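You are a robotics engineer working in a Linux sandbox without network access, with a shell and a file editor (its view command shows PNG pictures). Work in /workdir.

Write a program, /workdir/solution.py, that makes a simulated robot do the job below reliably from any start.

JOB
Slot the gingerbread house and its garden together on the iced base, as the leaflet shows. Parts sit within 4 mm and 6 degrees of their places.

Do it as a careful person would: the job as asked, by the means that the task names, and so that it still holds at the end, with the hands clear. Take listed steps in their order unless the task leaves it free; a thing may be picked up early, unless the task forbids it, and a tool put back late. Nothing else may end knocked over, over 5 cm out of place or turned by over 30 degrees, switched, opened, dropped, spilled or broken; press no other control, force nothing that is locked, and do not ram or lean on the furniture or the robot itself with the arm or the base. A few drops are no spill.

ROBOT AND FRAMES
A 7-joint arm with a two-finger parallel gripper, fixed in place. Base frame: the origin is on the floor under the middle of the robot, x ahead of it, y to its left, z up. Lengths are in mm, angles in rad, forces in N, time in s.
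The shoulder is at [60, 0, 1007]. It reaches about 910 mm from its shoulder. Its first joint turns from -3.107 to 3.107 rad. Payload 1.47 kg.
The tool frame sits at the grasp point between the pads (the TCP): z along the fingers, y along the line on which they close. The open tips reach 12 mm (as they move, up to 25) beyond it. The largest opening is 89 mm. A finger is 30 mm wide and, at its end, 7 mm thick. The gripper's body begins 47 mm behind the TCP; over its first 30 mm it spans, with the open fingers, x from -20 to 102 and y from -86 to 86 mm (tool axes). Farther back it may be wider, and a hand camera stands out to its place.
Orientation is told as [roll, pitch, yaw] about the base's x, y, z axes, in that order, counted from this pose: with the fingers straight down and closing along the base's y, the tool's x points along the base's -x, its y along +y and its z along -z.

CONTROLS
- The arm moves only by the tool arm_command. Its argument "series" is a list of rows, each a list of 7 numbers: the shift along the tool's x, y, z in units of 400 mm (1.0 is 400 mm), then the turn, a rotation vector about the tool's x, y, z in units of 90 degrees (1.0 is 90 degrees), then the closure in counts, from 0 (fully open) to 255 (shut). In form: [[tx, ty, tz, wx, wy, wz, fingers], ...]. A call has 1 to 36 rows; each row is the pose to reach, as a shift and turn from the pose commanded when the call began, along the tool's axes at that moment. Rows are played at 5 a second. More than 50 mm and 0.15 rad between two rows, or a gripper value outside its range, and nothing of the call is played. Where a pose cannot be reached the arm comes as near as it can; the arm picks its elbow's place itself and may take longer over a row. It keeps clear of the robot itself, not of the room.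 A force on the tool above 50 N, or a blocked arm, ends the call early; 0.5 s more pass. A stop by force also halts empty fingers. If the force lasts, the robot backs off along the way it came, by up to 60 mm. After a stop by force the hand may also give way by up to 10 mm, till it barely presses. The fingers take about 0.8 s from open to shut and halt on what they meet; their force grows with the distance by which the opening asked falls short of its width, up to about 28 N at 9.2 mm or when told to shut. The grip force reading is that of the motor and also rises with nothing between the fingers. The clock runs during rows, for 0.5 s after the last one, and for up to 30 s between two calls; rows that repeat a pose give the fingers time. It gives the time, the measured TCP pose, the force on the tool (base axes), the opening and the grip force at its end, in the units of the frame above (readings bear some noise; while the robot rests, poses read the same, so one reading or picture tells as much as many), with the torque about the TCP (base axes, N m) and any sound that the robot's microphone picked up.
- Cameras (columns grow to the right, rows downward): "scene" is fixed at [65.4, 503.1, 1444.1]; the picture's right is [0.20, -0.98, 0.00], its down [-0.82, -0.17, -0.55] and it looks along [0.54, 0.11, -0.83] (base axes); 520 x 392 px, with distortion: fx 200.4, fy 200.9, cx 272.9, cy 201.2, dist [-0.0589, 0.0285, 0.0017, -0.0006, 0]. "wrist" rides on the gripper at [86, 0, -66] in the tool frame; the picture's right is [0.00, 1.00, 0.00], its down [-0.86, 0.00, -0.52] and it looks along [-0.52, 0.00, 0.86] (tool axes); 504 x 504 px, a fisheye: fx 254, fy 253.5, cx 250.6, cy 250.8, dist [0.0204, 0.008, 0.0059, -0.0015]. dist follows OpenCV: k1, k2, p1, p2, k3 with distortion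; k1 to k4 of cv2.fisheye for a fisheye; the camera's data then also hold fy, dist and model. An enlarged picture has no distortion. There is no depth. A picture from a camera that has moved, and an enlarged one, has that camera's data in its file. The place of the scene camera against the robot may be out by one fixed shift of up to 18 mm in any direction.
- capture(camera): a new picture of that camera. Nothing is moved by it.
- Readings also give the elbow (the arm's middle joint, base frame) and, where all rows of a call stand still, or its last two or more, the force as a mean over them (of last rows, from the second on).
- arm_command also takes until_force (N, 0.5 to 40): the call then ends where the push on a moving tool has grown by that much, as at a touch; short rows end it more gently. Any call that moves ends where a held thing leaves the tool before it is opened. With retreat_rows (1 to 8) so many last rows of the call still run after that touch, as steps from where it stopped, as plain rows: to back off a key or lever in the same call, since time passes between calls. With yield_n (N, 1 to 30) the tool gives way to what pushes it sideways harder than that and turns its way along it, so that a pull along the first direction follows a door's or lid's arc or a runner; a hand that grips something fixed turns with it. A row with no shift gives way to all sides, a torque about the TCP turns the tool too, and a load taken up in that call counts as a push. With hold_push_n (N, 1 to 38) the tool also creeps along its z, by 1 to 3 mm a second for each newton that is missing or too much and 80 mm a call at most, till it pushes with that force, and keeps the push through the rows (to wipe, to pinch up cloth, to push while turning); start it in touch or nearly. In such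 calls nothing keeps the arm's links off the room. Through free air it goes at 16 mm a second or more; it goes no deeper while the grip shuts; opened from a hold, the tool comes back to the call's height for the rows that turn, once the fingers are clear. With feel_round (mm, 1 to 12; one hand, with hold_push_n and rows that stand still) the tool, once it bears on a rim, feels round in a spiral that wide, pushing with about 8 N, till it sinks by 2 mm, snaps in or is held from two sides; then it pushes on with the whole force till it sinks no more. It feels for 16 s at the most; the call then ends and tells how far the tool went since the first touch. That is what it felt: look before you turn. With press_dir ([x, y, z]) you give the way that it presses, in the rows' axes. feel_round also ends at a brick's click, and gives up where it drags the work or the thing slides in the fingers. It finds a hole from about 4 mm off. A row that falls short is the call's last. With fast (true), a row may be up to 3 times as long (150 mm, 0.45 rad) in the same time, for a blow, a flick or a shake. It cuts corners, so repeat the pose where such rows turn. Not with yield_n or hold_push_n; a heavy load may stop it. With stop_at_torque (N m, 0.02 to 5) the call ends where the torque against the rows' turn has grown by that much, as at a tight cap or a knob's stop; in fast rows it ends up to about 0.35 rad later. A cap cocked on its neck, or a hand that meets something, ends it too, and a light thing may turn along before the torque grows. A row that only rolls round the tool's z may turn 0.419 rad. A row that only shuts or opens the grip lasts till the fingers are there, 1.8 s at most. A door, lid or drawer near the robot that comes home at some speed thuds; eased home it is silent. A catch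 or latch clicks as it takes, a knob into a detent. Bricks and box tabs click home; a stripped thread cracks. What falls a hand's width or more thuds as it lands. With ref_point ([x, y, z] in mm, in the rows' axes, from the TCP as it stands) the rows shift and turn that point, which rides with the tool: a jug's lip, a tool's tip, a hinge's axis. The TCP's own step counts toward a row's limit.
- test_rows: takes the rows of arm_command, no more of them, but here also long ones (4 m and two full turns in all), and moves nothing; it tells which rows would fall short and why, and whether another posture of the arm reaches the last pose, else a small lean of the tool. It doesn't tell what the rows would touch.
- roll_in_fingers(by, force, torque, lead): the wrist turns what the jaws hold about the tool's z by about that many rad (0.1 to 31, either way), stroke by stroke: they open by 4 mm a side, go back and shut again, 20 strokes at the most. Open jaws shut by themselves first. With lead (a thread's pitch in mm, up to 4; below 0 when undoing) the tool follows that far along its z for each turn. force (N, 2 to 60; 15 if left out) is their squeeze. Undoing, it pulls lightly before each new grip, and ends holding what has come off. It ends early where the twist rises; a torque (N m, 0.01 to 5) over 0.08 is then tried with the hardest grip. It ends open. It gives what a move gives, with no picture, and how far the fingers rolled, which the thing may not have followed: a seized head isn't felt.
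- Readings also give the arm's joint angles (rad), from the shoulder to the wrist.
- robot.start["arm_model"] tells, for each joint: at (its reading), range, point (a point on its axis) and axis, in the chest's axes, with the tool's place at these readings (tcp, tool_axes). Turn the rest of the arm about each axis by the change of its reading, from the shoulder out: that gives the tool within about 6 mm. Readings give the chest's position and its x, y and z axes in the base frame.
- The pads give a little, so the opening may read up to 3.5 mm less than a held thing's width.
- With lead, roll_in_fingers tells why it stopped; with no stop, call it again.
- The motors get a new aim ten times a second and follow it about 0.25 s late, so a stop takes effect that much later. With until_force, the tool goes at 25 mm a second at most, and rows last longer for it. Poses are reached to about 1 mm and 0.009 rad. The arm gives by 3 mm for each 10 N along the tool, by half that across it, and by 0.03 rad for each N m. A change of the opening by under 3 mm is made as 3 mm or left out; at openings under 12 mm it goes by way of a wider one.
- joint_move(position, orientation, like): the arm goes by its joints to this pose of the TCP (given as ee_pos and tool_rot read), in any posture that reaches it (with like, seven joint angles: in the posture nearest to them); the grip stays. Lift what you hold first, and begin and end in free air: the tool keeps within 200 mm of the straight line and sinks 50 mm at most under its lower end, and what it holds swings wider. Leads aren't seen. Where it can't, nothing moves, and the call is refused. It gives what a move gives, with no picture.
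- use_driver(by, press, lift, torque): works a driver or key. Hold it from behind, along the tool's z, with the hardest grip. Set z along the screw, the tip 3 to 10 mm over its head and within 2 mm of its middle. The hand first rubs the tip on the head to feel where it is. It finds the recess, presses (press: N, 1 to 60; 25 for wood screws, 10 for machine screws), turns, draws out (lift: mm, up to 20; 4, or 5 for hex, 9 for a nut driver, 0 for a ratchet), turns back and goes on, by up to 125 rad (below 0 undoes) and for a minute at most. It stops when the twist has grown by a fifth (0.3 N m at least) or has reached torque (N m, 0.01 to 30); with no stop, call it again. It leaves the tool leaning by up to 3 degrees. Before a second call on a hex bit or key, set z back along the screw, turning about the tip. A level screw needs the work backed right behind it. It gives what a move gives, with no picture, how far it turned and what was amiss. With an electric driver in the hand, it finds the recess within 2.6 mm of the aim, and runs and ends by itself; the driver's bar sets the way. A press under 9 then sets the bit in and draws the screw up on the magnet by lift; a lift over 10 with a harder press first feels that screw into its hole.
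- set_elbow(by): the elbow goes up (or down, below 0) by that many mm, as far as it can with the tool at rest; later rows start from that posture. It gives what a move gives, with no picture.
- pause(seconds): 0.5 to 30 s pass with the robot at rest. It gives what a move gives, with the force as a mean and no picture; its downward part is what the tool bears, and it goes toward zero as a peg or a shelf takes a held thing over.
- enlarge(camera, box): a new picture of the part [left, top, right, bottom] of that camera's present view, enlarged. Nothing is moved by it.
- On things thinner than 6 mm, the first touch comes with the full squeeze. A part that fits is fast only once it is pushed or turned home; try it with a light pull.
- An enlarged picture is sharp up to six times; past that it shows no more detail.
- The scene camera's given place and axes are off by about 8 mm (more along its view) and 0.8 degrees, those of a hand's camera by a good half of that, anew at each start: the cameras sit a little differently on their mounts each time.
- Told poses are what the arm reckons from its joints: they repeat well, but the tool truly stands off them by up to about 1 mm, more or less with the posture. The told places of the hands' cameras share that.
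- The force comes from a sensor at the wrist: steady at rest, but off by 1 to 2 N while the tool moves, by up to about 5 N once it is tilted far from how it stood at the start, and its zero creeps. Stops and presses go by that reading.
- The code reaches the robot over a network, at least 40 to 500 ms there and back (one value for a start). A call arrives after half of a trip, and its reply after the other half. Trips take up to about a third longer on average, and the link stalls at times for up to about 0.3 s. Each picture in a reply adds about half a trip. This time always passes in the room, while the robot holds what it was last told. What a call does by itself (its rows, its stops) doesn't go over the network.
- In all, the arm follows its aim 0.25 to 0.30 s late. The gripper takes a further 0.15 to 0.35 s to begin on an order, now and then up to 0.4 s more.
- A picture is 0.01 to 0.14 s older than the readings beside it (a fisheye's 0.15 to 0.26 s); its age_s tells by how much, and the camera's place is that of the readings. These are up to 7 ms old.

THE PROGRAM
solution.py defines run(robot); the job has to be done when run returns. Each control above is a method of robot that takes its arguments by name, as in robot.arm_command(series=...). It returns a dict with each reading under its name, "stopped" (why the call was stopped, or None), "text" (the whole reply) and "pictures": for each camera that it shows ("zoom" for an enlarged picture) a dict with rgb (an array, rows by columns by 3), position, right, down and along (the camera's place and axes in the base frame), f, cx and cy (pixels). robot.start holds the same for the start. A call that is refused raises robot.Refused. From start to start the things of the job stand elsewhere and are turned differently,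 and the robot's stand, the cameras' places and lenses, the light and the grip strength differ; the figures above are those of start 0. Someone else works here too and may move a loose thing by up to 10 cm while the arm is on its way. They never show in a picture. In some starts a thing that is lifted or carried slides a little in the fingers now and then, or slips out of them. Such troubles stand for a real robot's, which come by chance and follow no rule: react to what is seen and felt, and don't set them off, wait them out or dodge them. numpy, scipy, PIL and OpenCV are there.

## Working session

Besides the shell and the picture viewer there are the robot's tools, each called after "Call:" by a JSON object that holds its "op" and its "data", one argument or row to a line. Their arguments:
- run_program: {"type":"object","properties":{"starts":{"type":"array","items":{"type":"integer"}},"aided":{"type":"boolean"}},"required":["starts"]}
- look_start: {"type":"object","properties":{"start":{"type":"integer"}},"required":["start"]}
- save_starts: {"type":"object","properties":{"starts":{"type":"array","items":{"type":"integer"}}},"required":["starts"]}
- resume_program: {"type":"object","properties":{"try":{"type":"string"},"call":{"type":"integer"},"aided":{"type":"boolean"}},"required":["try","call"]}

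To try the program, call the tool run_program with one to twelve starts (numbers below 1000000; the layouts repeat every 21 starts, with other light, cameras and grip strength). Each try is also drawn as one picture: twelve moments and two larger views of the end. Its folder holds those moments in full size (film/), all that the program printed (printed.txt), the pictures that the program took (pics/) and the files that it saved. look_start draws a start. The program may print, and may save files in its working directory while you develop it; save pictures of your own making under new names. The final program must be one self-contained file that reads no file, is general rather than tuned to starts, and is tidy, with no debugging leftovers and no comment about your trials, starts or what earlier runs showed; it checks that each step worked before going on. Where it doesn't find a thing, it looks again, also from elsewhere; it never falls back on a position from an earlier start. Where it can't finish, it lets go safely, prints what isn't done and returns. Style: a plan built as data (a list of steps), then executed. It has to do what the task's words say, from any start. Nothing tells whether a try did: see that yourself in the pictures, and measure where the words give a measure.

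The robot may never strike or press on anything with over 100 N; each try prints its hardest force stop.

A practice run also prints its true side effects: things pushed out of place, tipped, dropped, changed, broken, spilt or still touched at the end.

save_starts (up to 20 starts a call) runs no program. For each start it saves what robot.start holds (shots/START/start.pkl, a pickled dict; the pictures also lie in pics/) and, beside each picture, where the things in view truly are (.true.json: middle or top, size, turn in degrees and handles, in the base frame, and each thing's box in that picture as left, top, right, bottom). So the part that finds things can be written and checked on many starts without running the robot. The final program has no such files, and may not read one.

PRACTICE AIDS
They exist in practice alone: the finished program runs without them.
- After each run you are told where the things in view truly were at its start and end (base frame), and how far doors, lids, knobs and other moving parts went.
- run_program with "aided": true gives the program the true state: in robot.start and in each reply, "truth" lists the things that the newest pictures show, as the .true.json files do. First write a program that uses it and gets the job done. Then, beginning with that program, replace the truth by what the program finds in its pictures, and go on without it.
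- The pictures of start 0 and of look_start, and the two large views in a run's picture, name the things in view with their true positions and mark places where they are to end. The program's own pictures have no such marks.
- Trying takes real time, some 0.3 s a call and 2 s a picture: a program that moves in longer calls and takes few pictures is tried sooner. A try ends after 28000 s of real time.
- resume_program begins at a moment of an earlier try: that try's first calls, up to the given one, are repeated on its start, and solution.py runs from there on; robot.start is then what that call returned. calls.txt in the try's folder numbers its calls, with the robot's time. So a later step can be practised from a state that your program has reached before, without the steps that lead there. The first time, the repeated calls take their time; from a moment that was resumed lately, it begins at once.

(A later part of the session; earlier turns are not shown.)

```bash
cd /workdir && cat src/50_arm.py src/60_plan.py
```

```text
# ---------------------------------------------------------------------------------------------
# The arm
# ---------------------------------------------------------------------------------------------

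FINGERS_DOWN = pose(np.diag([-1.0, 1.0, -1.0]))


class Trouble(Exception):
    """A step didn't go as planned."""


class Kinematics:
    """Forward and inverse kinematics, for many postures at once."""

    def __init__(self, start):
        model = start["arm_model"]
        chest = pose(np.array(start["chest axes"]).T, start["chest position"])
        self.zero = np.array(model["at"])
        self.low, self.high = np.array(model["range"]).T + [[0.15], [-0.15]]
        self.low[0], self.high[0] = -2.3, 2.3
        self.points = carry(chest, model["point"])
        self.axes = unit(np.array(model["axis"]) @ chest[:3, :3].T)
        self.tool = pose(Rotation.from_matrix(chest[:3, :3] @ np.array(model["tool_axes"]).T).as_matrix(),
                         carry(chest, model["tcp"]))

    def forward(self, joints):
        turns = Rotation.from_rotvec((self.axes * (joints - self.zero)[..., None]).reshape(-1, 3))
        turns = turns.as_matrix().reshape(-1, 7, 3, 3)
        R, t = np.tile(np.eye(3), (len(joints), 1, 1)), np.zeros((len(joints), 3))
        points, axes = [], []
        for k in range(7):
            points.append(R @ self.points[k] + t)
            axes.append(R @ self.axes[k])
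            R = R @ turns[:, k]
            t = points[-1] - R @ self.points[k]
        return R @ self.tool[:3, 3] + t, R @ self.tool[:3, :3], np.stack(points, 1), np.stack(axes, 1)

    def solve(self, poses, joints):
        """Postures for the poses, found from the given ones, and by how much each misses."""
        for k in range(30):
            tcp, axes_of_tool, points, axes = self.forward(joints)
            turns = Rotation.from_matrix(poses[:, :3, :3] @ axes_of_tool.transpose(0, 2, 1)).as_rotvec()
            error = np.concatenate([poses[:, :3, 3] - tcp, 200 * turns], 1)
            miss = np.linalg.norm(error, axis=1)
            loose = ((joints > self.low) & (joints < self.high)) | (k % 4 == 0)
            J = np.concatenate([np.cross(axes, tcp[:, None] - points), 200 * axes], 2)
            J *= (loose * (1, 1, 0.3, 1, 1, 1, 1))[..., None]
            damped = J.transpose(0, 2, 1) @ J + (20 + 5 * miss)[:, None, None] * np.eye(6)
            step = (J @ np.linalg.solve(damped, error[..., None]))[..., 0] * (1, 1, 0.3, 1, 1, 1, 1)
            step *= np.minimum(1, 0.6 / (np.abs(step).max(1, keepdims=True) + 1e-9))
            joints = np.clip(joints + step, self.low, self.high)
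        return joints, miss

    def outward(self, point):
        return unit((point - self.points[1]) * (1, 1, 0))

    def swivel(self, joints):
        """How far the elbow is swung away from its highest place."""
        shoulder, elbow, wrist = self.forward(joints[None])[2][0, 1::2]
        upright, arm = (unit(np.cross(wrist - shoulder, v)) for v in (Z, elbow - shoulder))
        return np.arccos(np.clip(upright @ arm, -1, 1))

    def stretch(self, poses):
        """How far the wrist has to be from the shoulder, at least, for each pose."""
        wrist = carry(inverse(self.tool), self.points[5])
        shoulder = ((self.points[1] - poses[..., :3, 3])[..., None, :] @ poses[..., :3, :3])[..., 0, :]
        return np.hypot(np.linalg.norm(shoulder[..., :2], axis=-1) - np.hypot(*wrist[:2]), shoulder[..., 2] - wrist[2])

    def strain(self, poses):
        """What it costs to reach that far: infinite where out of reach."""
        stretch = self.stretch(poses)
        return np.where(stretch < 642, 4 * ramp(stretch, 610, 645) ** 2, np.inf)

    def postures(self, poses):
        """The elbow-up posture for each pose, and how awkward it is: infinite where out of reach."""
        poses = np.reshape(poses, (-1, 4, 4))
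        seeds = np.tile([0, 0.3, 0, 1.6, 0, 1.2, 0], (len(poses), 3, 1))
        seeds[..., 0] = bearing(self.outward(poses[:, :3, 3]).T)[:, None]
        seeds[..., 6] = (-2.1, 0, 2.1)
        joints, miss = self.solve(poses.repeat(3, 0), seeds.reshape(-1, 7))
        awkward = (2 * ramp(np.abs(joints[:, 6]), 2.5, 2.9) + 3 * ramp(-joints[:, 5], -0.6, -0.2)
                   + 2 * ramp(np.abs(joints[:, 4]), 1.0, 2.0) + joints[:, 2] ** 2)
        awkward = np.where(miss < 2, awkward, np.inf).reshape(-1, 3) + self.strain(poses)[:, None]
        return joints.reshape(-1, 3, 7)[np.arange(len(poses)), awkward.argmin(1)], awkward.min(1)


def tool_turn(yaw, lean=0.0, towards=0.0):
    """The tool with its camera side to the bearing yaw and its fingers leaning towards another."""
    return turn((np.sin(towards), -np.cos(towards), 0), lean) @ turn(Z, yaw + np.pi) @ FINGERS_DOWN


def yaw_and_lean(T):
    """Splits the tool's turn into a yaw and a lean that follows it, as a rotation vector."""
    lean = unit(np.cross(-Z, T[:3, 2])) * np.arccos(np.clip(-T[2, 2], -1, 1))
    return bearing((turn(lean, -1) @ T)[:3, 0]), lean


def steps_through(poses, step, swing):
    """The poses after the first, filled in and thinned out to even steps of at most that size."""
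    moves = np.array([between(A, B) for A, B in zip(poses, poses[1:])])
    sizes = np.maximum(np.linalg.norm(moves[:, :3], axis=1) / step, np.linalg.norm(moves[:, 3:], axis=1) / swing)
    ends = np.cumsum(sizes + 1e-9)
    steps = []
    for along in np.linspace(0, ends[-1], int(np.ceil(ends[-1])) + 1)[1:]:
        k = min(np.searchsorted(ends, along), len(ends) - 1)
        steps.append(poses[k] @ twist(moves[k] * (1 - (ends[k] - along) / (sizes[k] + 1e-9))))
    return steps


class Arm:
    """Commands the robot and keeps its latest readings.

    Rows count from the pose last commanded, about which the readings scatter. That pose, the aim,
    is reckoned from the rows sent and from the mean of the readings since the last long move. The
    hand camera's pictures tell the tool's pose a little differently, and all poses go by them.
    """

    def __init__(self, robot):
        self.robot, self.kinematics, self.tool = robot, Kinematics(robot.start), Frame(np.eye(4))
        self.offset = np.eye(4)
        self.take(robot.start)
        self.closure = self.counts(self.opening)

    @property
    def pose(self):
        return self.tool.local

    def take(self, reply, aim=None):
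        angles, position = reply["tool_rot"], reply["ee_pos"]
        self.reading = pose(Rotation.from_euler("xyz", angles).as_matrix(), position) @ FINGERS_DOWN
        self.tool.local = self.reading @ self.offset
        self.wrench = np.array([reply["ft_force"], 1000 * np.array(reply["ft_torque"])])
        self.joints, self.opening = np.array(reply["joint angles"]), reply["gripper_width"]
        self.stopped, self.holds = reply.get("stopped"), reply["grip_force"] > 1 and self.opening > 3
        if aim is None or self.stopped or apart(aim, self.aim)[0] > 20 or apart(aim, self.pose)[0] > 2:
            self.aim, self.readings = self.pose, 1
        else:
            self.readings = min(self.readings + 1, 4)
            self.aim = aim @ twist(between(aim, self.pose) / self.readings)

    def sighted(self, T):
        """Takes up the tool's pose as a picture tells it."""
        offset = inverse(self.reading) @ T
        self.aim, self.offset, self.tool.local = self.aim @ inverse(self.offset) @ offset, offset, T

    @staticmethod
    def counts(opening):
        return int(np.interp(opening, [0, 22.4, 30, 47.3, 88.8], [255, 190, 170, 120, 0]))

    def send(self, poses, **options):
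        """One call with a row for each pose. Tells whether nothing stopped it."""
        scale = np.r_[[400] * 3, [np.pi / 2] * 3]
        rows = [(between(self.aim, T) / scale).tolist() + [self.closure] for T in poses]
        self.take(self.robot.arm_command(series=rows, **options), poses[-1])
        return not self.stopped

    def follow(self, poses, step=36.0, swing=0.12, **options):
        """Goes through the poses and comes to rest. Tells whether it got to the last one."""
        poses = list(poses)
        while poses:
            poses = steps_through([self.aim] + poses, step, swing)
            far = [apart(self.aim, T)[1] > 2.6 or apart(self.aim, T)[0] > 395 for T in poses[:34]] + [True]
            rows, poses = poses[:far.index(True)], poses[far.index(True):]
            if not self.send(rows + rows[-1:] * (0 if poses else 2), **options):
                return False
            if apart(self.pose, rows[-1])[0] > 8:
                return False
        return True

    def settle(self, T, away):
        """Goes to a pose close by. The arm ignores tiny steps, so it comes to it from a little way off."""
        aside = shift(*(2.5 * away)) @ T @ turn(T[:3, :3].T @ away, 1.25 * DEG)
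        return self.send(steps_through([self.aim, aside], 8, 0.05) + [aside, T, T, T])

    def fingers(self, opening):
        self.closure = self.counts(opening)
        aim, readings = self.aim, self.readings
        if self.send([aim]):
            self.aim, self.readings = aim, readings

    def raise_elbow(self):
        try:
            self.take(self.robot.set_elbow(by=300))
        except self.robot.Refused:
            pass

    def jump(self, T, joints):
        """Goes to the pose by the joints. Tells whether it got there."""
        angles = Rotation.from_matrix((T @ FINGERS_DOWN)[:3, :3]).as_euler("xyz")
        try:
            self.take(self.robot.joint_move(position=T[:3, 3].tolist(), orientation=angles.tolist(),
                                            like=joints.tolist()))
        except self.robot.Refused:
            return False
        return apart(self.pose, T)[0] < 5

    def sweep(self, start, goal, windings):
        """Poses round the robot from the start to the goal, with whole turns added to the tool's yaw."""
        centre = self.kinematics.points[1] * (1, 1, 0)
        ends = []
        for T in (start, goal):
            x, y, z = T[:3, 3] - centre
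            yaw, lean = yaw_and_lean(T)
            ends.append([np.hypot(x, y), np.arctan2(y, x), z, yaw, *lean])
        ends[1][3] = ends[0][3] + wrap(ends[1][3] - ends[0][3]) + 2 * np.pi * windings
        return [spot(*(centre + (radius * np.cos(angle), radius * np.sin(angle), z))) @ turn(lean, 1) @ tool_turn(yaw)
                for radius, angle, z, yaw, *lean in np.linspace(*ends, 25)]

    def windings(self, goal, joints):
        """The whole turns to add to the tool's yaw, so that the wrist ends as in that posture."""
        tcp, axes, _, _ = self.kinematics.forward(np.linspace(self.joints, joints, 30))
        yaws = np.unwrap([yaw_and_lean(pose(R, p))[0] for R, p in zip(axes, tcp)])
        return round((yaws[-1] - yaws[0] - wrap(yaw_and_lean(goal)[0] - yaw_and_lean(self.pose)[0])) / (2 * np.pi))


# ---------------------------------------------------------------------------------------------
# The plan
# ---------------------------------------------------------------------------------------------

# A pinch: the point between the pads, the line on which they close, the width, and what it costs.
# One that skims takes a part that lies flat, with the pads' corners just over the ground.
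Pinch = namedtuple("Pinch", "point axis width cost skims", defaults=(0, False))
Step = namedtuple("Step", "kind label place entry board stock")

AS_IS = (np.eye(4),)
EITHER_WAY = (np.eye(4), turn(Z, np.pi))
ON_A_FACE = (UPRIGHT, UPRIGHT.T)
ON_AN_END = (turn(Y, np.pi / 2), turn(Y, -np.pi / 2))
FIRMLY = 8.0


def flips(group, point):
    """The turns of a symmetry group about a point."""
    return np.array([shift(*point) @ pose(R) @ shift(*-point) for R in Rotation.create_group(group).as_matrix()])


class Kind:
    """What is alike in the parts of one kind.

    rests: how it may be turned where it lies on level ground
    stances: how it may be turned where it is stood in a spare slot, to be gripped anew
    squeeze: how far past its width the fingers are told to close, for gingerbread dents
    window: by how much it may miss its place, along its x and y, and still go in
    slack, wobble: how far it can shift, and turn about its axes, where it stands in stock
    sway: by how many degrees it may be tilted when it hasn't gone in right
    kick: by how many degrees its foot is swung to its +x inside the hole, lest it tip that way
    lookalikes: the moves after which it looks much as before
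    """

    def __init__(self, shape, symmetries, pinches, rests=ON_A_FACE, stances=(), squeeze=4.6, window=(0.8, 0.5),
                 slack=2, wobble=(4, 0.05, 2), sway=4, kick=0, lookalikes=None):
        self.shape, self.symmetries, self.pinches = shape, symmetries, pinches
        self.rests, self.stances, self.squeeze, self.window, self.kick = rests, stances, squeeze, window, kick
        self.lookalikes = flips("D2", shape.centre) if lookalikes is None else lookalikes
        self.play, self.misfit = freedom((slack, slack, 0.05), wobble), freedom(2, (sway, sway, 4))


class Place(Frame):
    """Where a part is set, along z. The stance is its pose there.

    entry: how far over the place it first meets what takes it, or 0 where it is just set down
    """

    def __init__(self, T, board, entry, window=(2, 2), stance=np.eye(4)):
        self.put(T, board)
        self.entry, self.window, self.stance = entry, np.array(window), stance

    def goal(self, offset=(0, 0), level=0.0):
        return self.pose @ shift(*offset, level) @ self.stance


class Part(Body):
    """A part of the kit, with the step that puts it in its place."""

    def __init__(self, step, local, parent=None):
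        super().__init__(step.label, step.kind.shape, local, parent)
        self.kind, self.step, self.puts = step.kind, step, 0

    @property
    def middle(self):
        return carry(self.pose, self.shape.centre)

    def error(self, base):
        """How far the part's middle is from its place, and by what angle it is turned from it."""
        middle = shift(*self.shape.centre)
        return min((apart(base.pose @ self.step.place @ T @ middle, self.pose @ middle) for T in self.kind.symmetries),
                   key=lambda error: error[1])


class Hold(Frame):
    """Where a part is pinched: y across the pads, and z towards what is up at the part's goal."""

    def __init__(self, tool, part, transfer, origin):
        up = unit((transfer.place.goal() @ transfer.grip)[2, :3] * (1, 0, 1))
        tip = fingertip(transfer.width)
        pads = np.array(list(product(range(-15, 16), [transfer.width / 2], tip - np.arange(20))))
        gaps = part.shape.distance(carry(transfer.grip, pads), 20)
        super().__init__(pose(np.c_[np.cross(Y, up), Y, up], pads[gaps < gaps.min() + 1].mean(0) * (1, 0, 1)), tool)
        self.first, self.width, self.origin, self.place = self.local, transfer.width, origin, transfer.place
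        self.flat, self.measured = transfer.width < THICK + 3 and abs(transfer.grip[1, 1]) > 0.9, False
        part.local, part.parent = inverse(transfer.grip @ self.local), self

    def play(self, slid):
        """How far the part may be off in the fingers.

        The pads keep a flat one parallel. It may have been taken off centre, and later a touch may turn it.
        """
        if not self.flat:
            return freedom((1.5, 0.4, 4 if slid else 0.02), 2)
        along, deep, turned = (1.5, 4, 2) if slid else (0.1, 0.1, 1.5) if self.measured else (1.5, 0.5, 0.2)
        return freedom((along, 0.4, deep), (0.15, turned, 0.15))

    def likeliest(self):
        return self.first @ twist(between(self.first, self.local) * ((1, 0, 1, 0, 1, 0) if self.flat else 1))


def by_faces(shape, width=THICK, pitch=5):
    """Pinches across the faces of a flat part."""
    points = np.array(list(product(np.arange(-60, 61, pitch), [0], np.arange(2, 108, 3))), float)
    return [Pinch(point, Y, width) for point in points[shape.distance(points, 9) < 8]]


def by_edges(width, xs, zs, degrees=0, cost=3):
    """Pinches across the edges of a flat part, on a line that slopes down to its +x by that angle."""
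    return [Pinch(np.array([x, 0.0, z]), turn(Y, degrees * DEG)[:3, 0], width, cost, True) for x, z in product(xs, zs)]


def round_about(heights, width, angles=range(0, 180, 15), cost=0):
    """Pinches across the z axis of a round part."""
    return [Pinch(Z * z, turn(Z, angle * DEG)[:3, 0], width, cost) for z in heights for angle in angles]


TREE_TIPS = by_edges(54, [0], [12]) + by_edges(45.4, [0], [31]) + by_edges(34.8, [0], [49])
GABLE_TABS = by_edges(13, [39.1], [83.4], 40) + by_edges(13, [-39.1], [83.4], -40)

WALLS = Kind(WALL, EITHER_WAY, by_faces(WALL) + by_edges(62, (-50, -25, 0, 25, 50), [31], 90), stances=ON_AN_END)
DOORS = Kind(DOOR, EITHER_WAY, by_faces(DOOR) + by_edges(30, [0], (15, 25, 31)), stances=AS_IS, squeeze=FIRMLY)
GABLES = Kind(GABLE, EITHER_WAY, by_faces(GABLE) + GABLE_TABS)
SNOWMEN = Kind(SNOWMAN, AS_IS, round_about([38], 22.6, range(-30, 31, 15)) + round_about([16.5], 30),
               AS_IS + (turn(X, 98 * DEG),), squeeze=FIRMLY, window=(0.65, 0.65), wobble=0.3)
ROOFS = Kind(ROOF, EITHER_WAY, round_about([13], 18, [0]) + round_about([13], 18, range(15, 180, 15), 9), AS_IS,
             squeeze=2.0, window=(2, 0.8), wobble=(0.05, 0.05, 4))
CHIMNEYS = Kind(CHIMNEY, EITHER_WAY, round_about([30], 31.2, [0]) + round_about([30], 27.2, [90]),
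                AS_IS + ON_A_FACE + ON_AN_END + (turn(X, np.pi),), squeeze=3, window=(2, 2), wobble=(0.05, 0.05, 4),
                sway=0.3, lookalikes=flips("O", CHIMNEY.centre))
DARK_TREES = Kind(DARK_TREE, EITHER_WAY, by_faces(DARK_TREE) + TREE_TIPS, stances=AS_IS)
LIGHT_TREES = Kind(LIGHT_TREE, EITHER_WAY, by_faces(LIGHT_TREE) + TREE_TIPS, stances=AS_IS)
CANES = Kind(CANE, AS_IS, by_faces(CANE, 8) + by_edges(8, [0], (24, 28, 32, 35, 38)), squeeze=FIRMLY,
             window=(0.45, 0.45), slack=0.5, wobble=(1.5, 0.5, 10), kick=2.5,
             lookalikes=np.concatenate([shift(z=z) @ flips("D12", 26.5 * Z) for z in (-8.2, 0, 8.2)]))
FENCES = Kind(FENCE, EITHER_WAY, by_faces(FENCE) + by_edges(70, [0], (15, 26)) + by_edges(36.4, (-28, 0, 28), [18.2], 90),
              stances=ON_AN_END)


def in_slot(x, y, degrees=0):
    return spot(x, y, -DEPTH, degrees * DEG)


def in_stock(x, y):
    return shift(x, y, -STOCK_DEPTH)


def in_hole(x, y):
    return shift(x, y, -STOCK_DEPTH - 1) @ turn(Y, 2 * DEG)


def on_slope(side):
    return shift(35.8 * side, 40, 69.8) @ turn(Y, SLOPE * side)


# The leaflet's steps. Places are in the base's frame, the entry is how far over its place a part
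# first meets what takes it, and the stock is where the kit holds the part.
PLAN = [
    Step(WALLS, "left side wall", in_slot(-45, 40, 90), DEPTH, "rack", in_stock(66, -60)),
    Step(WALLS, "right side wall", in_slot(45, 40, 90), DEPTH, "rack", in_stock(-66, -60)),
    Step(DOORS, "door", in_slot(0, -12), DEPTH, "rack", in_stock(0, -235)),
    Step(GABLES, "back gable", in_slot(0, 80), 62, "rack", in_stock(66, 0)),
    Step(GABLES, "front gable", in_slot(0, 0), 62, "rack", in_stock(-66, 0)),
    Step(SNOWMEN, "snowman", in_slot(-112, 70), DEPTH, None, None),
    Step(ROOFS, "left roof panel", on_slope(-1), 11, "tray", shift(-64)),
    Step(ROOFS, "right roof panel", on_slope(1), 11, "tray", shift(64)),
    Step(CHIMNEYS, "chimney", shift(0, 40, 96.9), 0, "tray", shift(0, -177)),
    Step(DARK_TREES, "left dark tree half", in_slot(-102, -35), DEPTH, "rack", in_stock(-34, -120)),
    Step(DARK_TREES, "right dark tree half", in_slot(102, -35), DEPTH, "rack", in_stock(-100, -120)),
    Step(LIGHT_TREES, "left light tree half", in_slot(-102, -35, 90), 66, "rack", in_stock(34, -120)),
    Step(LIGHT_TREES, "right light tree half", in_slot(102, -35, 90), 66, "rack", in_stock(100, -120)),
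    Step(CANES, "left candy cane", in_slot(-34, -58, 180), DEPTH, "tray", in_hole(-95.7, -113)),
    Step(CANES, "right candy cane", in_slot(34, -58), DEPTH, "tray", in_hole(-35.7, -113)),
    Step(FENCES, "left fence", in_slot(-78, -94), DEPTH, "rack", in_stock(66, -180)),
    Step(FENCES, "right fence", in_slot(78, -94), DEPTH, "rack", in_stock(-66, -180)),
]

SPARE_SLOTS = [step.place for step in PLAN if step.kind is FENCES]
```

```bash
cd /workdir && cat src/65_grips.py src/75_insert.py
```

```text
# ---------------------------------------------------------------------------------------------
# Choosing a grip
# ---------------------------------------------------------------------------------------------

# A transfer: the tool's pose on the part, the part's width there, and the place to which it is to go.
Transfer = namedtuple("Transfer", "grip width place cost")

STANDOFF = 45.0
PAD = 15.0


def gap_for(width):
    """The opening with which the fingers pass a part of that width."""
    return int(min(89, width + 10))


def grip_costs(shape, poses, pinch):
    """How poorly the pads hold a shape from each of the tool's poses: infinite where they can't."""
    cell, width = 1.5 if pinch.skims else 3, pinch.width
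    pads = np.array(list(product(np.arange(cell / 2 - PAD, PAD, cell), (-0.5, 0.5), -np.arange(1.2, 38, cell))))
    points = pads * (1, width, 1) + Z * fingertip(width)
    touched = carry_many(poses, points)
    gaps = shape.distance(touched)
    touch = (gaps < 1.0) * (1 if pinch.skims else ramp(-pads[:, 2], -1, 12))
    area = cell ** 2 * np.minimum(touch[:, pads[:, 1] < 0].sum(1), touch[:, pads[:, 1] > 0].sum(1))
    share = touch / (touch.sum(1, keepdims=True) + 1e-9)
    lever = np.abs((share * touched[..., 0]).sum(1) - shape.points[:, 0].mean())
    part = carry_many(np.linalg.inv(poses), shape.points[::8])
    unfit = (hand(gap_for(width))[1].distance(part).min(1) < 1) | (gaps.min(1) < -0.6) | (area < 4 * cell)
    return (2 * np.log(900 / np.clip(area, 1, 900)) + lever / 20 + np.abs(share @ points[:, 0]) / 15
            + 1.5 * ramp(-part[..., 0].mean(1), 0, 15) + np.where(unfit, np.inf, 0))


def approaches(shape, pinch):
    """The tool's poses, in the part's frame, that make the pinch."""
    point, axis, width = pinch[:3]
    if pinch.skims:
        frames = [pose(np.c_[np.cross(side * axis, down), side * axis, down], point + (shape.high[1] - 0.5 + more) * down)
                  for side in (1, -1) for down in (Y, -Y) for more in (0, 5)]
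        leans = [shift(x) @ turn(Y, angle * DEG) @ shift(np.sign(angle) * PAD)
                 for angle in range(-65, 66, 5) if abs(angle) > 10 for x in (-2, 0, 2)]
        moves = leans + [shift(x) for x in (-10.5, -5, 0, 5, 10.5)]
    else:
        across = unit(np.cross(axis, -Z if abs(axis[2]) < 0.9 else X))
        frames = [pose(np.c_[side * across, side * axis, np.cross(across, axis)], point) for side in (1, -1)]
        bites = [(0, 12)] if width < 10 else list(product((-10, -5, 0, 5, 10), (2, 5, 8, 12, 16, 20)))
        moves = [turn(Y, angle * DEG) @ shift(-offset, 0, bite) for angle in range(0, 360, 10) for offset, bite in bites]
    return (np.array(frames)[:, None] @ np.array(moves) @ shift(z=-fingertip(width))).reshape(-1, 4, 4)


@lru_cache(maxsize=None)
def grips_of(kind):
    """Every way to hold a part: the tool's poses in the part's frame, the widths and the costs."""
    found = []
    for pinch in kind.pinches:
        poses = approaches(kind.shape, pinch)
        costs = pinch.cost + grip_costs(kind.shape, poses, pinch)
        found.append([column[costs < np.inf] for column in (poses, np.full(len(poses), float(pinch.width)), costs)])
    return [np.concatenate(column) for column in zip(*found)]


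def lean_of(poses):
    return np.arccos(np.clip(-poses[..., 2, 2], -1, 1))


def leaning(poses):
    """What it costs to lean the hand so."""
    return np.where(lean_of(poses) < 66 * DEG, (lean_of(poses) / (32 * DEG)) ** 2, np.inf)


def crowding(room):
    """What it costs to pass things with so little room."""
    return np.where(room < 1.5, np.inf, 3 * ramp(-room, -6, -1.5) ** 2)


def stubbing(poses, width, bodies, least):
    """Infinite where a fingertip would have less than that room as it closes on that width."""
    corners = np.array(list(product((-PAD, 0, PAD), (-1, 1), (0, -10))))
    tips = carry_many(poses, np.concatenate([corners * (1, opening / 2 + 4, 1) + Z * fingertip(opening)
                                             for opening in (width, gap_for(width))]))
    middle, stubbed = tips.mean((0, 1)), np.zeros(len(poses), bool)
    for body in bodies:
        if body.shape.distance(carry(inverse(body.pose), [middle]), 200)[0] < 200:
            stubbed |= body.shape.distance(carry(inverse(body.pose), tips), 2).min(1) < least
    return np.where(stubbed, np.inf, 0)


def choose_transfer(kinematics, part, places, scenery):
    """The best grip that takes the part from where it is to one of the places, or None.

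    At a part that lies loose the fingertips may all but touch the ground.
    """
    grips, widths, own_costs = grips_of(part.kind)
    others, alone = [body for body in scenery if body is not part], [Body("", part.shape, np.eye(4))]
    best = Transfer(None, None, None, np.inf)
    for place, width in product(places, np.unique(widths)):
        fingers = hand(gap_for(width))[1]
        ends, loose = (part.pose, place.goal()), (part.parent is None, place.parent is None)
        raised = (shift(z=25) @ part.pose, place.goal(level=place.entry + 10))
        eased = [shift(z=3 * lies) @ T for T, lies in zip(ends, loose)]
        quick = [lambda g: sum(leaning(T @ g) for T in ends),
                 lambda g: sum(np.maximum(kinematics.strain(T @ g), kinematics.strain(U @ g))
                               for T, U in zip(ends, raised))]
        quick += [lambda g, T=T, lies=lies: stubbing(T @ g, width, others, 0 if lies else 1.5)
                  for T, lies in zip(ends, loose)]
        thorough = [lambda g: crowding(3 * clearance(fingers, g, alone, 2))]
        thorough += [lambda g, T=T: crowding(clearance(fingers, T @ g, others, 6)) for T in eased]
        thorough += [lambda g, T=T: kinematics.postures(T @ g)[1] - kinematics.strain(T @ g) for T in ends]
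        thorough += [lambda g, T=T, back=back: crowding(2 * clearance(fingers, T @ g @ shift(z=-back), others, 3))
                     for T in ends for back in (STANDOFF / 2, STANDOFF)]
        costs = own_costs.copy()

        def sift(rest, checks):
            for check in checks:
                if len(rest):
                    costs[rest] += check(grips[rest])
                    rest = rest[costs[rest] < best.cost]
            return rest[np.argsort(costs[rest])]

        hopeful = sift(np.flatnonzero((widths == width) & (costs < best.cost)), quick)[:1500]
        for batch in np.array_split(hopeful, len(hopeful) // 25 + 1):
            for k in sift(batch[costs[batch] < best.cost], thorough)[:1]:
                best = Transfer(grips[k], width, place, costs[k])
    return best if best.cost < np.inf else None


class Planner:
    """Chooses where a part goes next: to its place or, where no grip suits both ends, somewhere on the way."""

    DETOUR = 5.0

    def __init__(self, scene):
        self.scene, self.base, self.kinematics = scene, scene.base, scene.mover.kinematics

    def best(self, part, places):
        others = [body for body in self.scene.bodies if body is not part]
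        return choose_transfer(self.kinematics, part, places, others)

    def is_free(self, part, place):
        others = [other for other in self.scene.parts if other is not part and other in self.scene.bodies]
        return clearance(part.shape, place.goal(), others, 4)[0] > 3

    def own_places(self, part, turns):
        step = part.step
        return [Place(self.base.pose @ step.place @ T, self.base, step.entry, part.kind.window) for T in turns]

    def spare_places(self, part):
        """Where the part can stand to be gripped anew: in a spare slot, or turned round in its own hole."""
        if part.kind in (SNOWMEN, CANES):
            places = self.own_places(part, [turn(Z, angle * DEG) for angle in range(30, 360, 30)])
        else:
            places = [Place(self.base.pose @ slot @ T, self.base, DEPTH, (4, 0.5), stood(part.shape, stance))
                      for slot, T, stance in product(SPARE_SLOTS, EITHER_WAY, part.kind.stances)]
        return [place for place in places if self.is_free(part, place)]

    def onward(self, part):
        """The best transfer to the part's place or to a spare one."""
        direct = self.best(part, self.own_places(part, part.kind.symmetries))
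        if part.parent is None and not (direct and direct.cost < self.DETOUR):
            spare = self.best(part, self.spare_places(part))
            if spare and not (direct and direct.cost < spare.cost + self.DETOUR):
                return spare
        return direct

    def clearings(self, part):
        """Points on the boards with room for the part, the roomiest first."""
        others = [body for body in self.scene.bodies if body is not part and isinstance(body, Part)]
        points = np.concatenate([carry(board.pose, [
            (x, y, 0) for x, y in product(*np.linspace(board.shape.low + 40, board.shape.high - 40, 9).T[:2])])
            for board in self.scene.boards.values()])
        room = np.min([body.shape.distance(carry(inverse(body.pose), points + 5 * Z), 20)
                       + ramp(np.linalg.norm(points - body.middle, axis=1) - body.shape.radius, 0, 100) * 100
                       for body in others], 0)
        score = room - 0.1 * np.linalg.norm(points - part.middle, axis=1) - 0.3 * np.abs(
            np.linalg.norm(points[:, :2] - self.kinematics.points[1, :2], axis=1) - 480)
        chosen = []
        for point in points[np.argsort(-score)]:
            if all(np.linalg.norm(point - other) > 70 for other in chosen):
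                chosen.append(point)
        return chosen[:6]

    def aside(self, part):
        """A transfer that lays the part down somewhere clear, so that it can go on from there."""
        fallback = None
        for point, rest in product(self.clearings(part), part.kind.rests):
            inward = bearing(-self.kinematics.outward(point))
            top = rest[:3, 0 if part.kind is WALLS else 2]
            for angle in (0, 30, -30, 60, -60, 90, -90, 180):
                place = Place(spot(*point, inward - bearing(top) + angle * DEG), None, 0, stance=stood(part.shape, rest))
                transfer = self.is_free(part, place) and self.best(part, [place])
                if transfer and self.would_go_on(part, place):
                    return transfer
                fallback = fallback or transfer
        return fallback

    def would_go_on(self, part, place):
        before = part.local, part.parent
        part.put(place.goal())
        transfer = self.onward(part)
        part.local, part.parent = before
        return transfer is not None

    def next_transfer(self, part):
        transfer = self.onward(part) or self.aside(part)
        if not transfer:
            raise Trouble(f"no grip suits the {part.name}")
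        return transfer


# ---------------------------------------------------------------------------------------------
# Setting a part in by sight and touch
# ---------------------------------------------------------------------------------------------

class Guess:
    """The odds of where an opening truly is, counted from where it is seen to be."""

    CELL = 0.1
    GRID = np.stack(np.meshgrid(*[np.arange(-50, 51) * CELL] * 2, indexing="ij"), -1)

    def __init__(self, window, across, doubt):
        """The sight is surer across the pads than along them."""
        self.window = window
        distance = np.hypot(self.GRID @ across / 0.7, self.GRID @ (across[1], -across[0]) / 1.1) / doubt
        self.odds = (1 + distance ** 2 / 4) ** -3

    def best(self):
        chance = uniform_filter(self.odds, 2 * np.round(self.window / self.CELL) + 1, mode="constant")
        chance = gaussian_filter(chance, 0.3 / self.CELL, mode="constant")
        return self.GRID[np.unravel_index(chance.argmax(), chance.shape)]

    def rule_out(self, offset, widening, far_end, push):
        """Takes in that the part met something at the offset.

        far_end holds the log odds that its +x end did, and push is the sideways force on it.
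        """
        miss = offset - self.GRID
        along, across = np.moveaxis(expit((self.window + widening - np.abs(miss)) / 0.15), -1, 0)
        self.odds *= 0.05 + 0.5 * (1 - across) + across * (1 - along) * expit(far_end * np.sign(miss[..., 0]))
        self.odds *= expit(-2 * ramp(np.linalg.norm(push), 0.6, 1.6) * (miss @ unit(push)))
        self.odds /= self.odds.sum()


class Insertion:
    """Brings the held part over a place, lines it up by sight and lowers it by touch.

    Levels are heights over the place. The last rim that the part has to pass is sharp, so there it
    goes down step by step: at rest the wrist feels a touch too light to turn the part in the fingers.
    """

    TOUCH, PRESS, STEP, SEATED, TRIES = 1.3, 3.0, 1.2, 4.0, 20

    def __init__(self, scene, part):
        self.scene, self.arm, self.part, self.hold = scene, scene.mover.arm, part, part.parent
        self.place, self.doubt = self.hold.place, 1 if self.hold.origin.parent else 1.5
        self.rim = DEPTH if self.place.entry > 2 * DEPTH else self.place.entry

    def over(self, level, offset=(0, 0), kick=0):
        """The tool's pose that has the part at that level and offset."""
        swing = shift(z=45) @ turn(Y, -kick * DEG) @ shift(z=-45)
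        return self.place.goal(offset, level) @ swing @ inverse(self.part.pose) @ self.arm.pose

    def error(self):
        return between(self.place.pose, self.part.pose @ inverse(self.place.stance))

    def level(self):
        return self.error()[2]

    def look(self, wary=False):
        if not self.arm.holds:
            raise Trouble(f"the {self.part.name} slipped out")
        if self.place.parent and not self.scene.measure_held(self.part, self.place, wary * 6 / self.doubt):
            raise Trouble(f"the {self.place.parent.name} isn't where it was")

    def line_up(self, level, offset):
        for _ in range(3):
            if np.linalg.norm(self.error()[3:]) > 0.3 * DEG:
                self.arm.settle(self.over(level, offset), self.place.pose[:3, 2])

    def lower(self, level, offset, step, kick=0):
        way = [self.over(self.level() - 1, offset, kick), self.over(level, offset, kick)]
        return self.arm.follow(way, step=step, until_force=self.PRESS)

    def load(self, rest):
        """The force and the torque on the tool since it read so, in the place's axes."""
        return (self.arm.wrench - rest) @ self.place.pose[:3, :3]

    def probe(self, offset):
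        """Lowers the part at the offset till it meets something. Returns the load then."""
        arm, rest = self.arm, self.arm.wrench
        if self.level() > self.rim + 9:
            if self.level() > self.place.entry > self.rim:
                self.line_up(self.place.entry + 5, offset)
            if not self.lower(self.rim + 5, offset, 1.8):
                return self.load(rest)
            self.look()
        self.line_up(self.rim + 4.5, offset)
        rest = arm.wrench
        for level in self.rim + self.STEP * np.arange(2, -4, -1):
            if not arm.send([self.over(level, offset)] * 3) or self.load(rest)[0, 2] > self.TOUCH:
                return self.load(rest)
        self.lower(-2.5, offset, 0.9, self.part.kind.kick)
        return self.load(rest)

    def far_end(self, force, torque):
        """The log odds that the foot of the part was met at its +x end, and not at the other."""
        points, goal = carry(self.place.stance, self.part.shape.points), self.place.pose
        half = points[points[:, 2] < 1, 0].max() * (self.rim == DEPTH)
        x, _, z = carry(inverse(goal), self.arm.pose[:3, 3]) - self.error()[:3]
        spot_x = x + (-z * force[0] - torque[1]) / max(force[2], self.TOUCH)
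        return np.clip(2 * half * spot_x / 30 ** 2, -2.5, 2.5)

    def first_guess(self):
        return Guess(self.place.window, unit(self.hold.pose[:3, 1] @ self.place.pose[:3, :2]), self.doubt)

    def run(self):
        arm, hold, entry = self.arm, self.hold, self.place.entry
        self.scene.mover.travel(self.over(entry + 18))
        self.look(wary=True)
        if apart(arm.pose, self.over(entry + 14))[0] > 6:
            arm.follow([self.over(entry + 16)], step=4)
        guess = self.first_guess()
        for attempt in range(self.TRIES):
            offset = guess.best()
            force, torque = self.probe(offset)
            level = self.level()
            met = entry if level > entry - 4 else self.rim
            early = level - met
            if arm.holds and (self.place.parent is None or (level < self.SEATED and early < 2)):
                return
            if 2 <= early < 8 and np.hypot(*force[:2]) < 0.7:
                hold.local = hold.local @ shift(z=-early / (hold.pose[:3, 2] @ self.place.pose[:3, 2]))
                guess = self.first_guess()
            else:
                guess.rule_out(self.error()[:2], 1.2 * (met > self.rim), self.far_end(force, torque), force[:2])
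            arm.follow([self.over(max(self.level(), self.rim) + 4.5, offset)], step=2)
            self.look(wary=attempt % 2)
        raise Trouble(f"the {self.part.name} won't go in")
```

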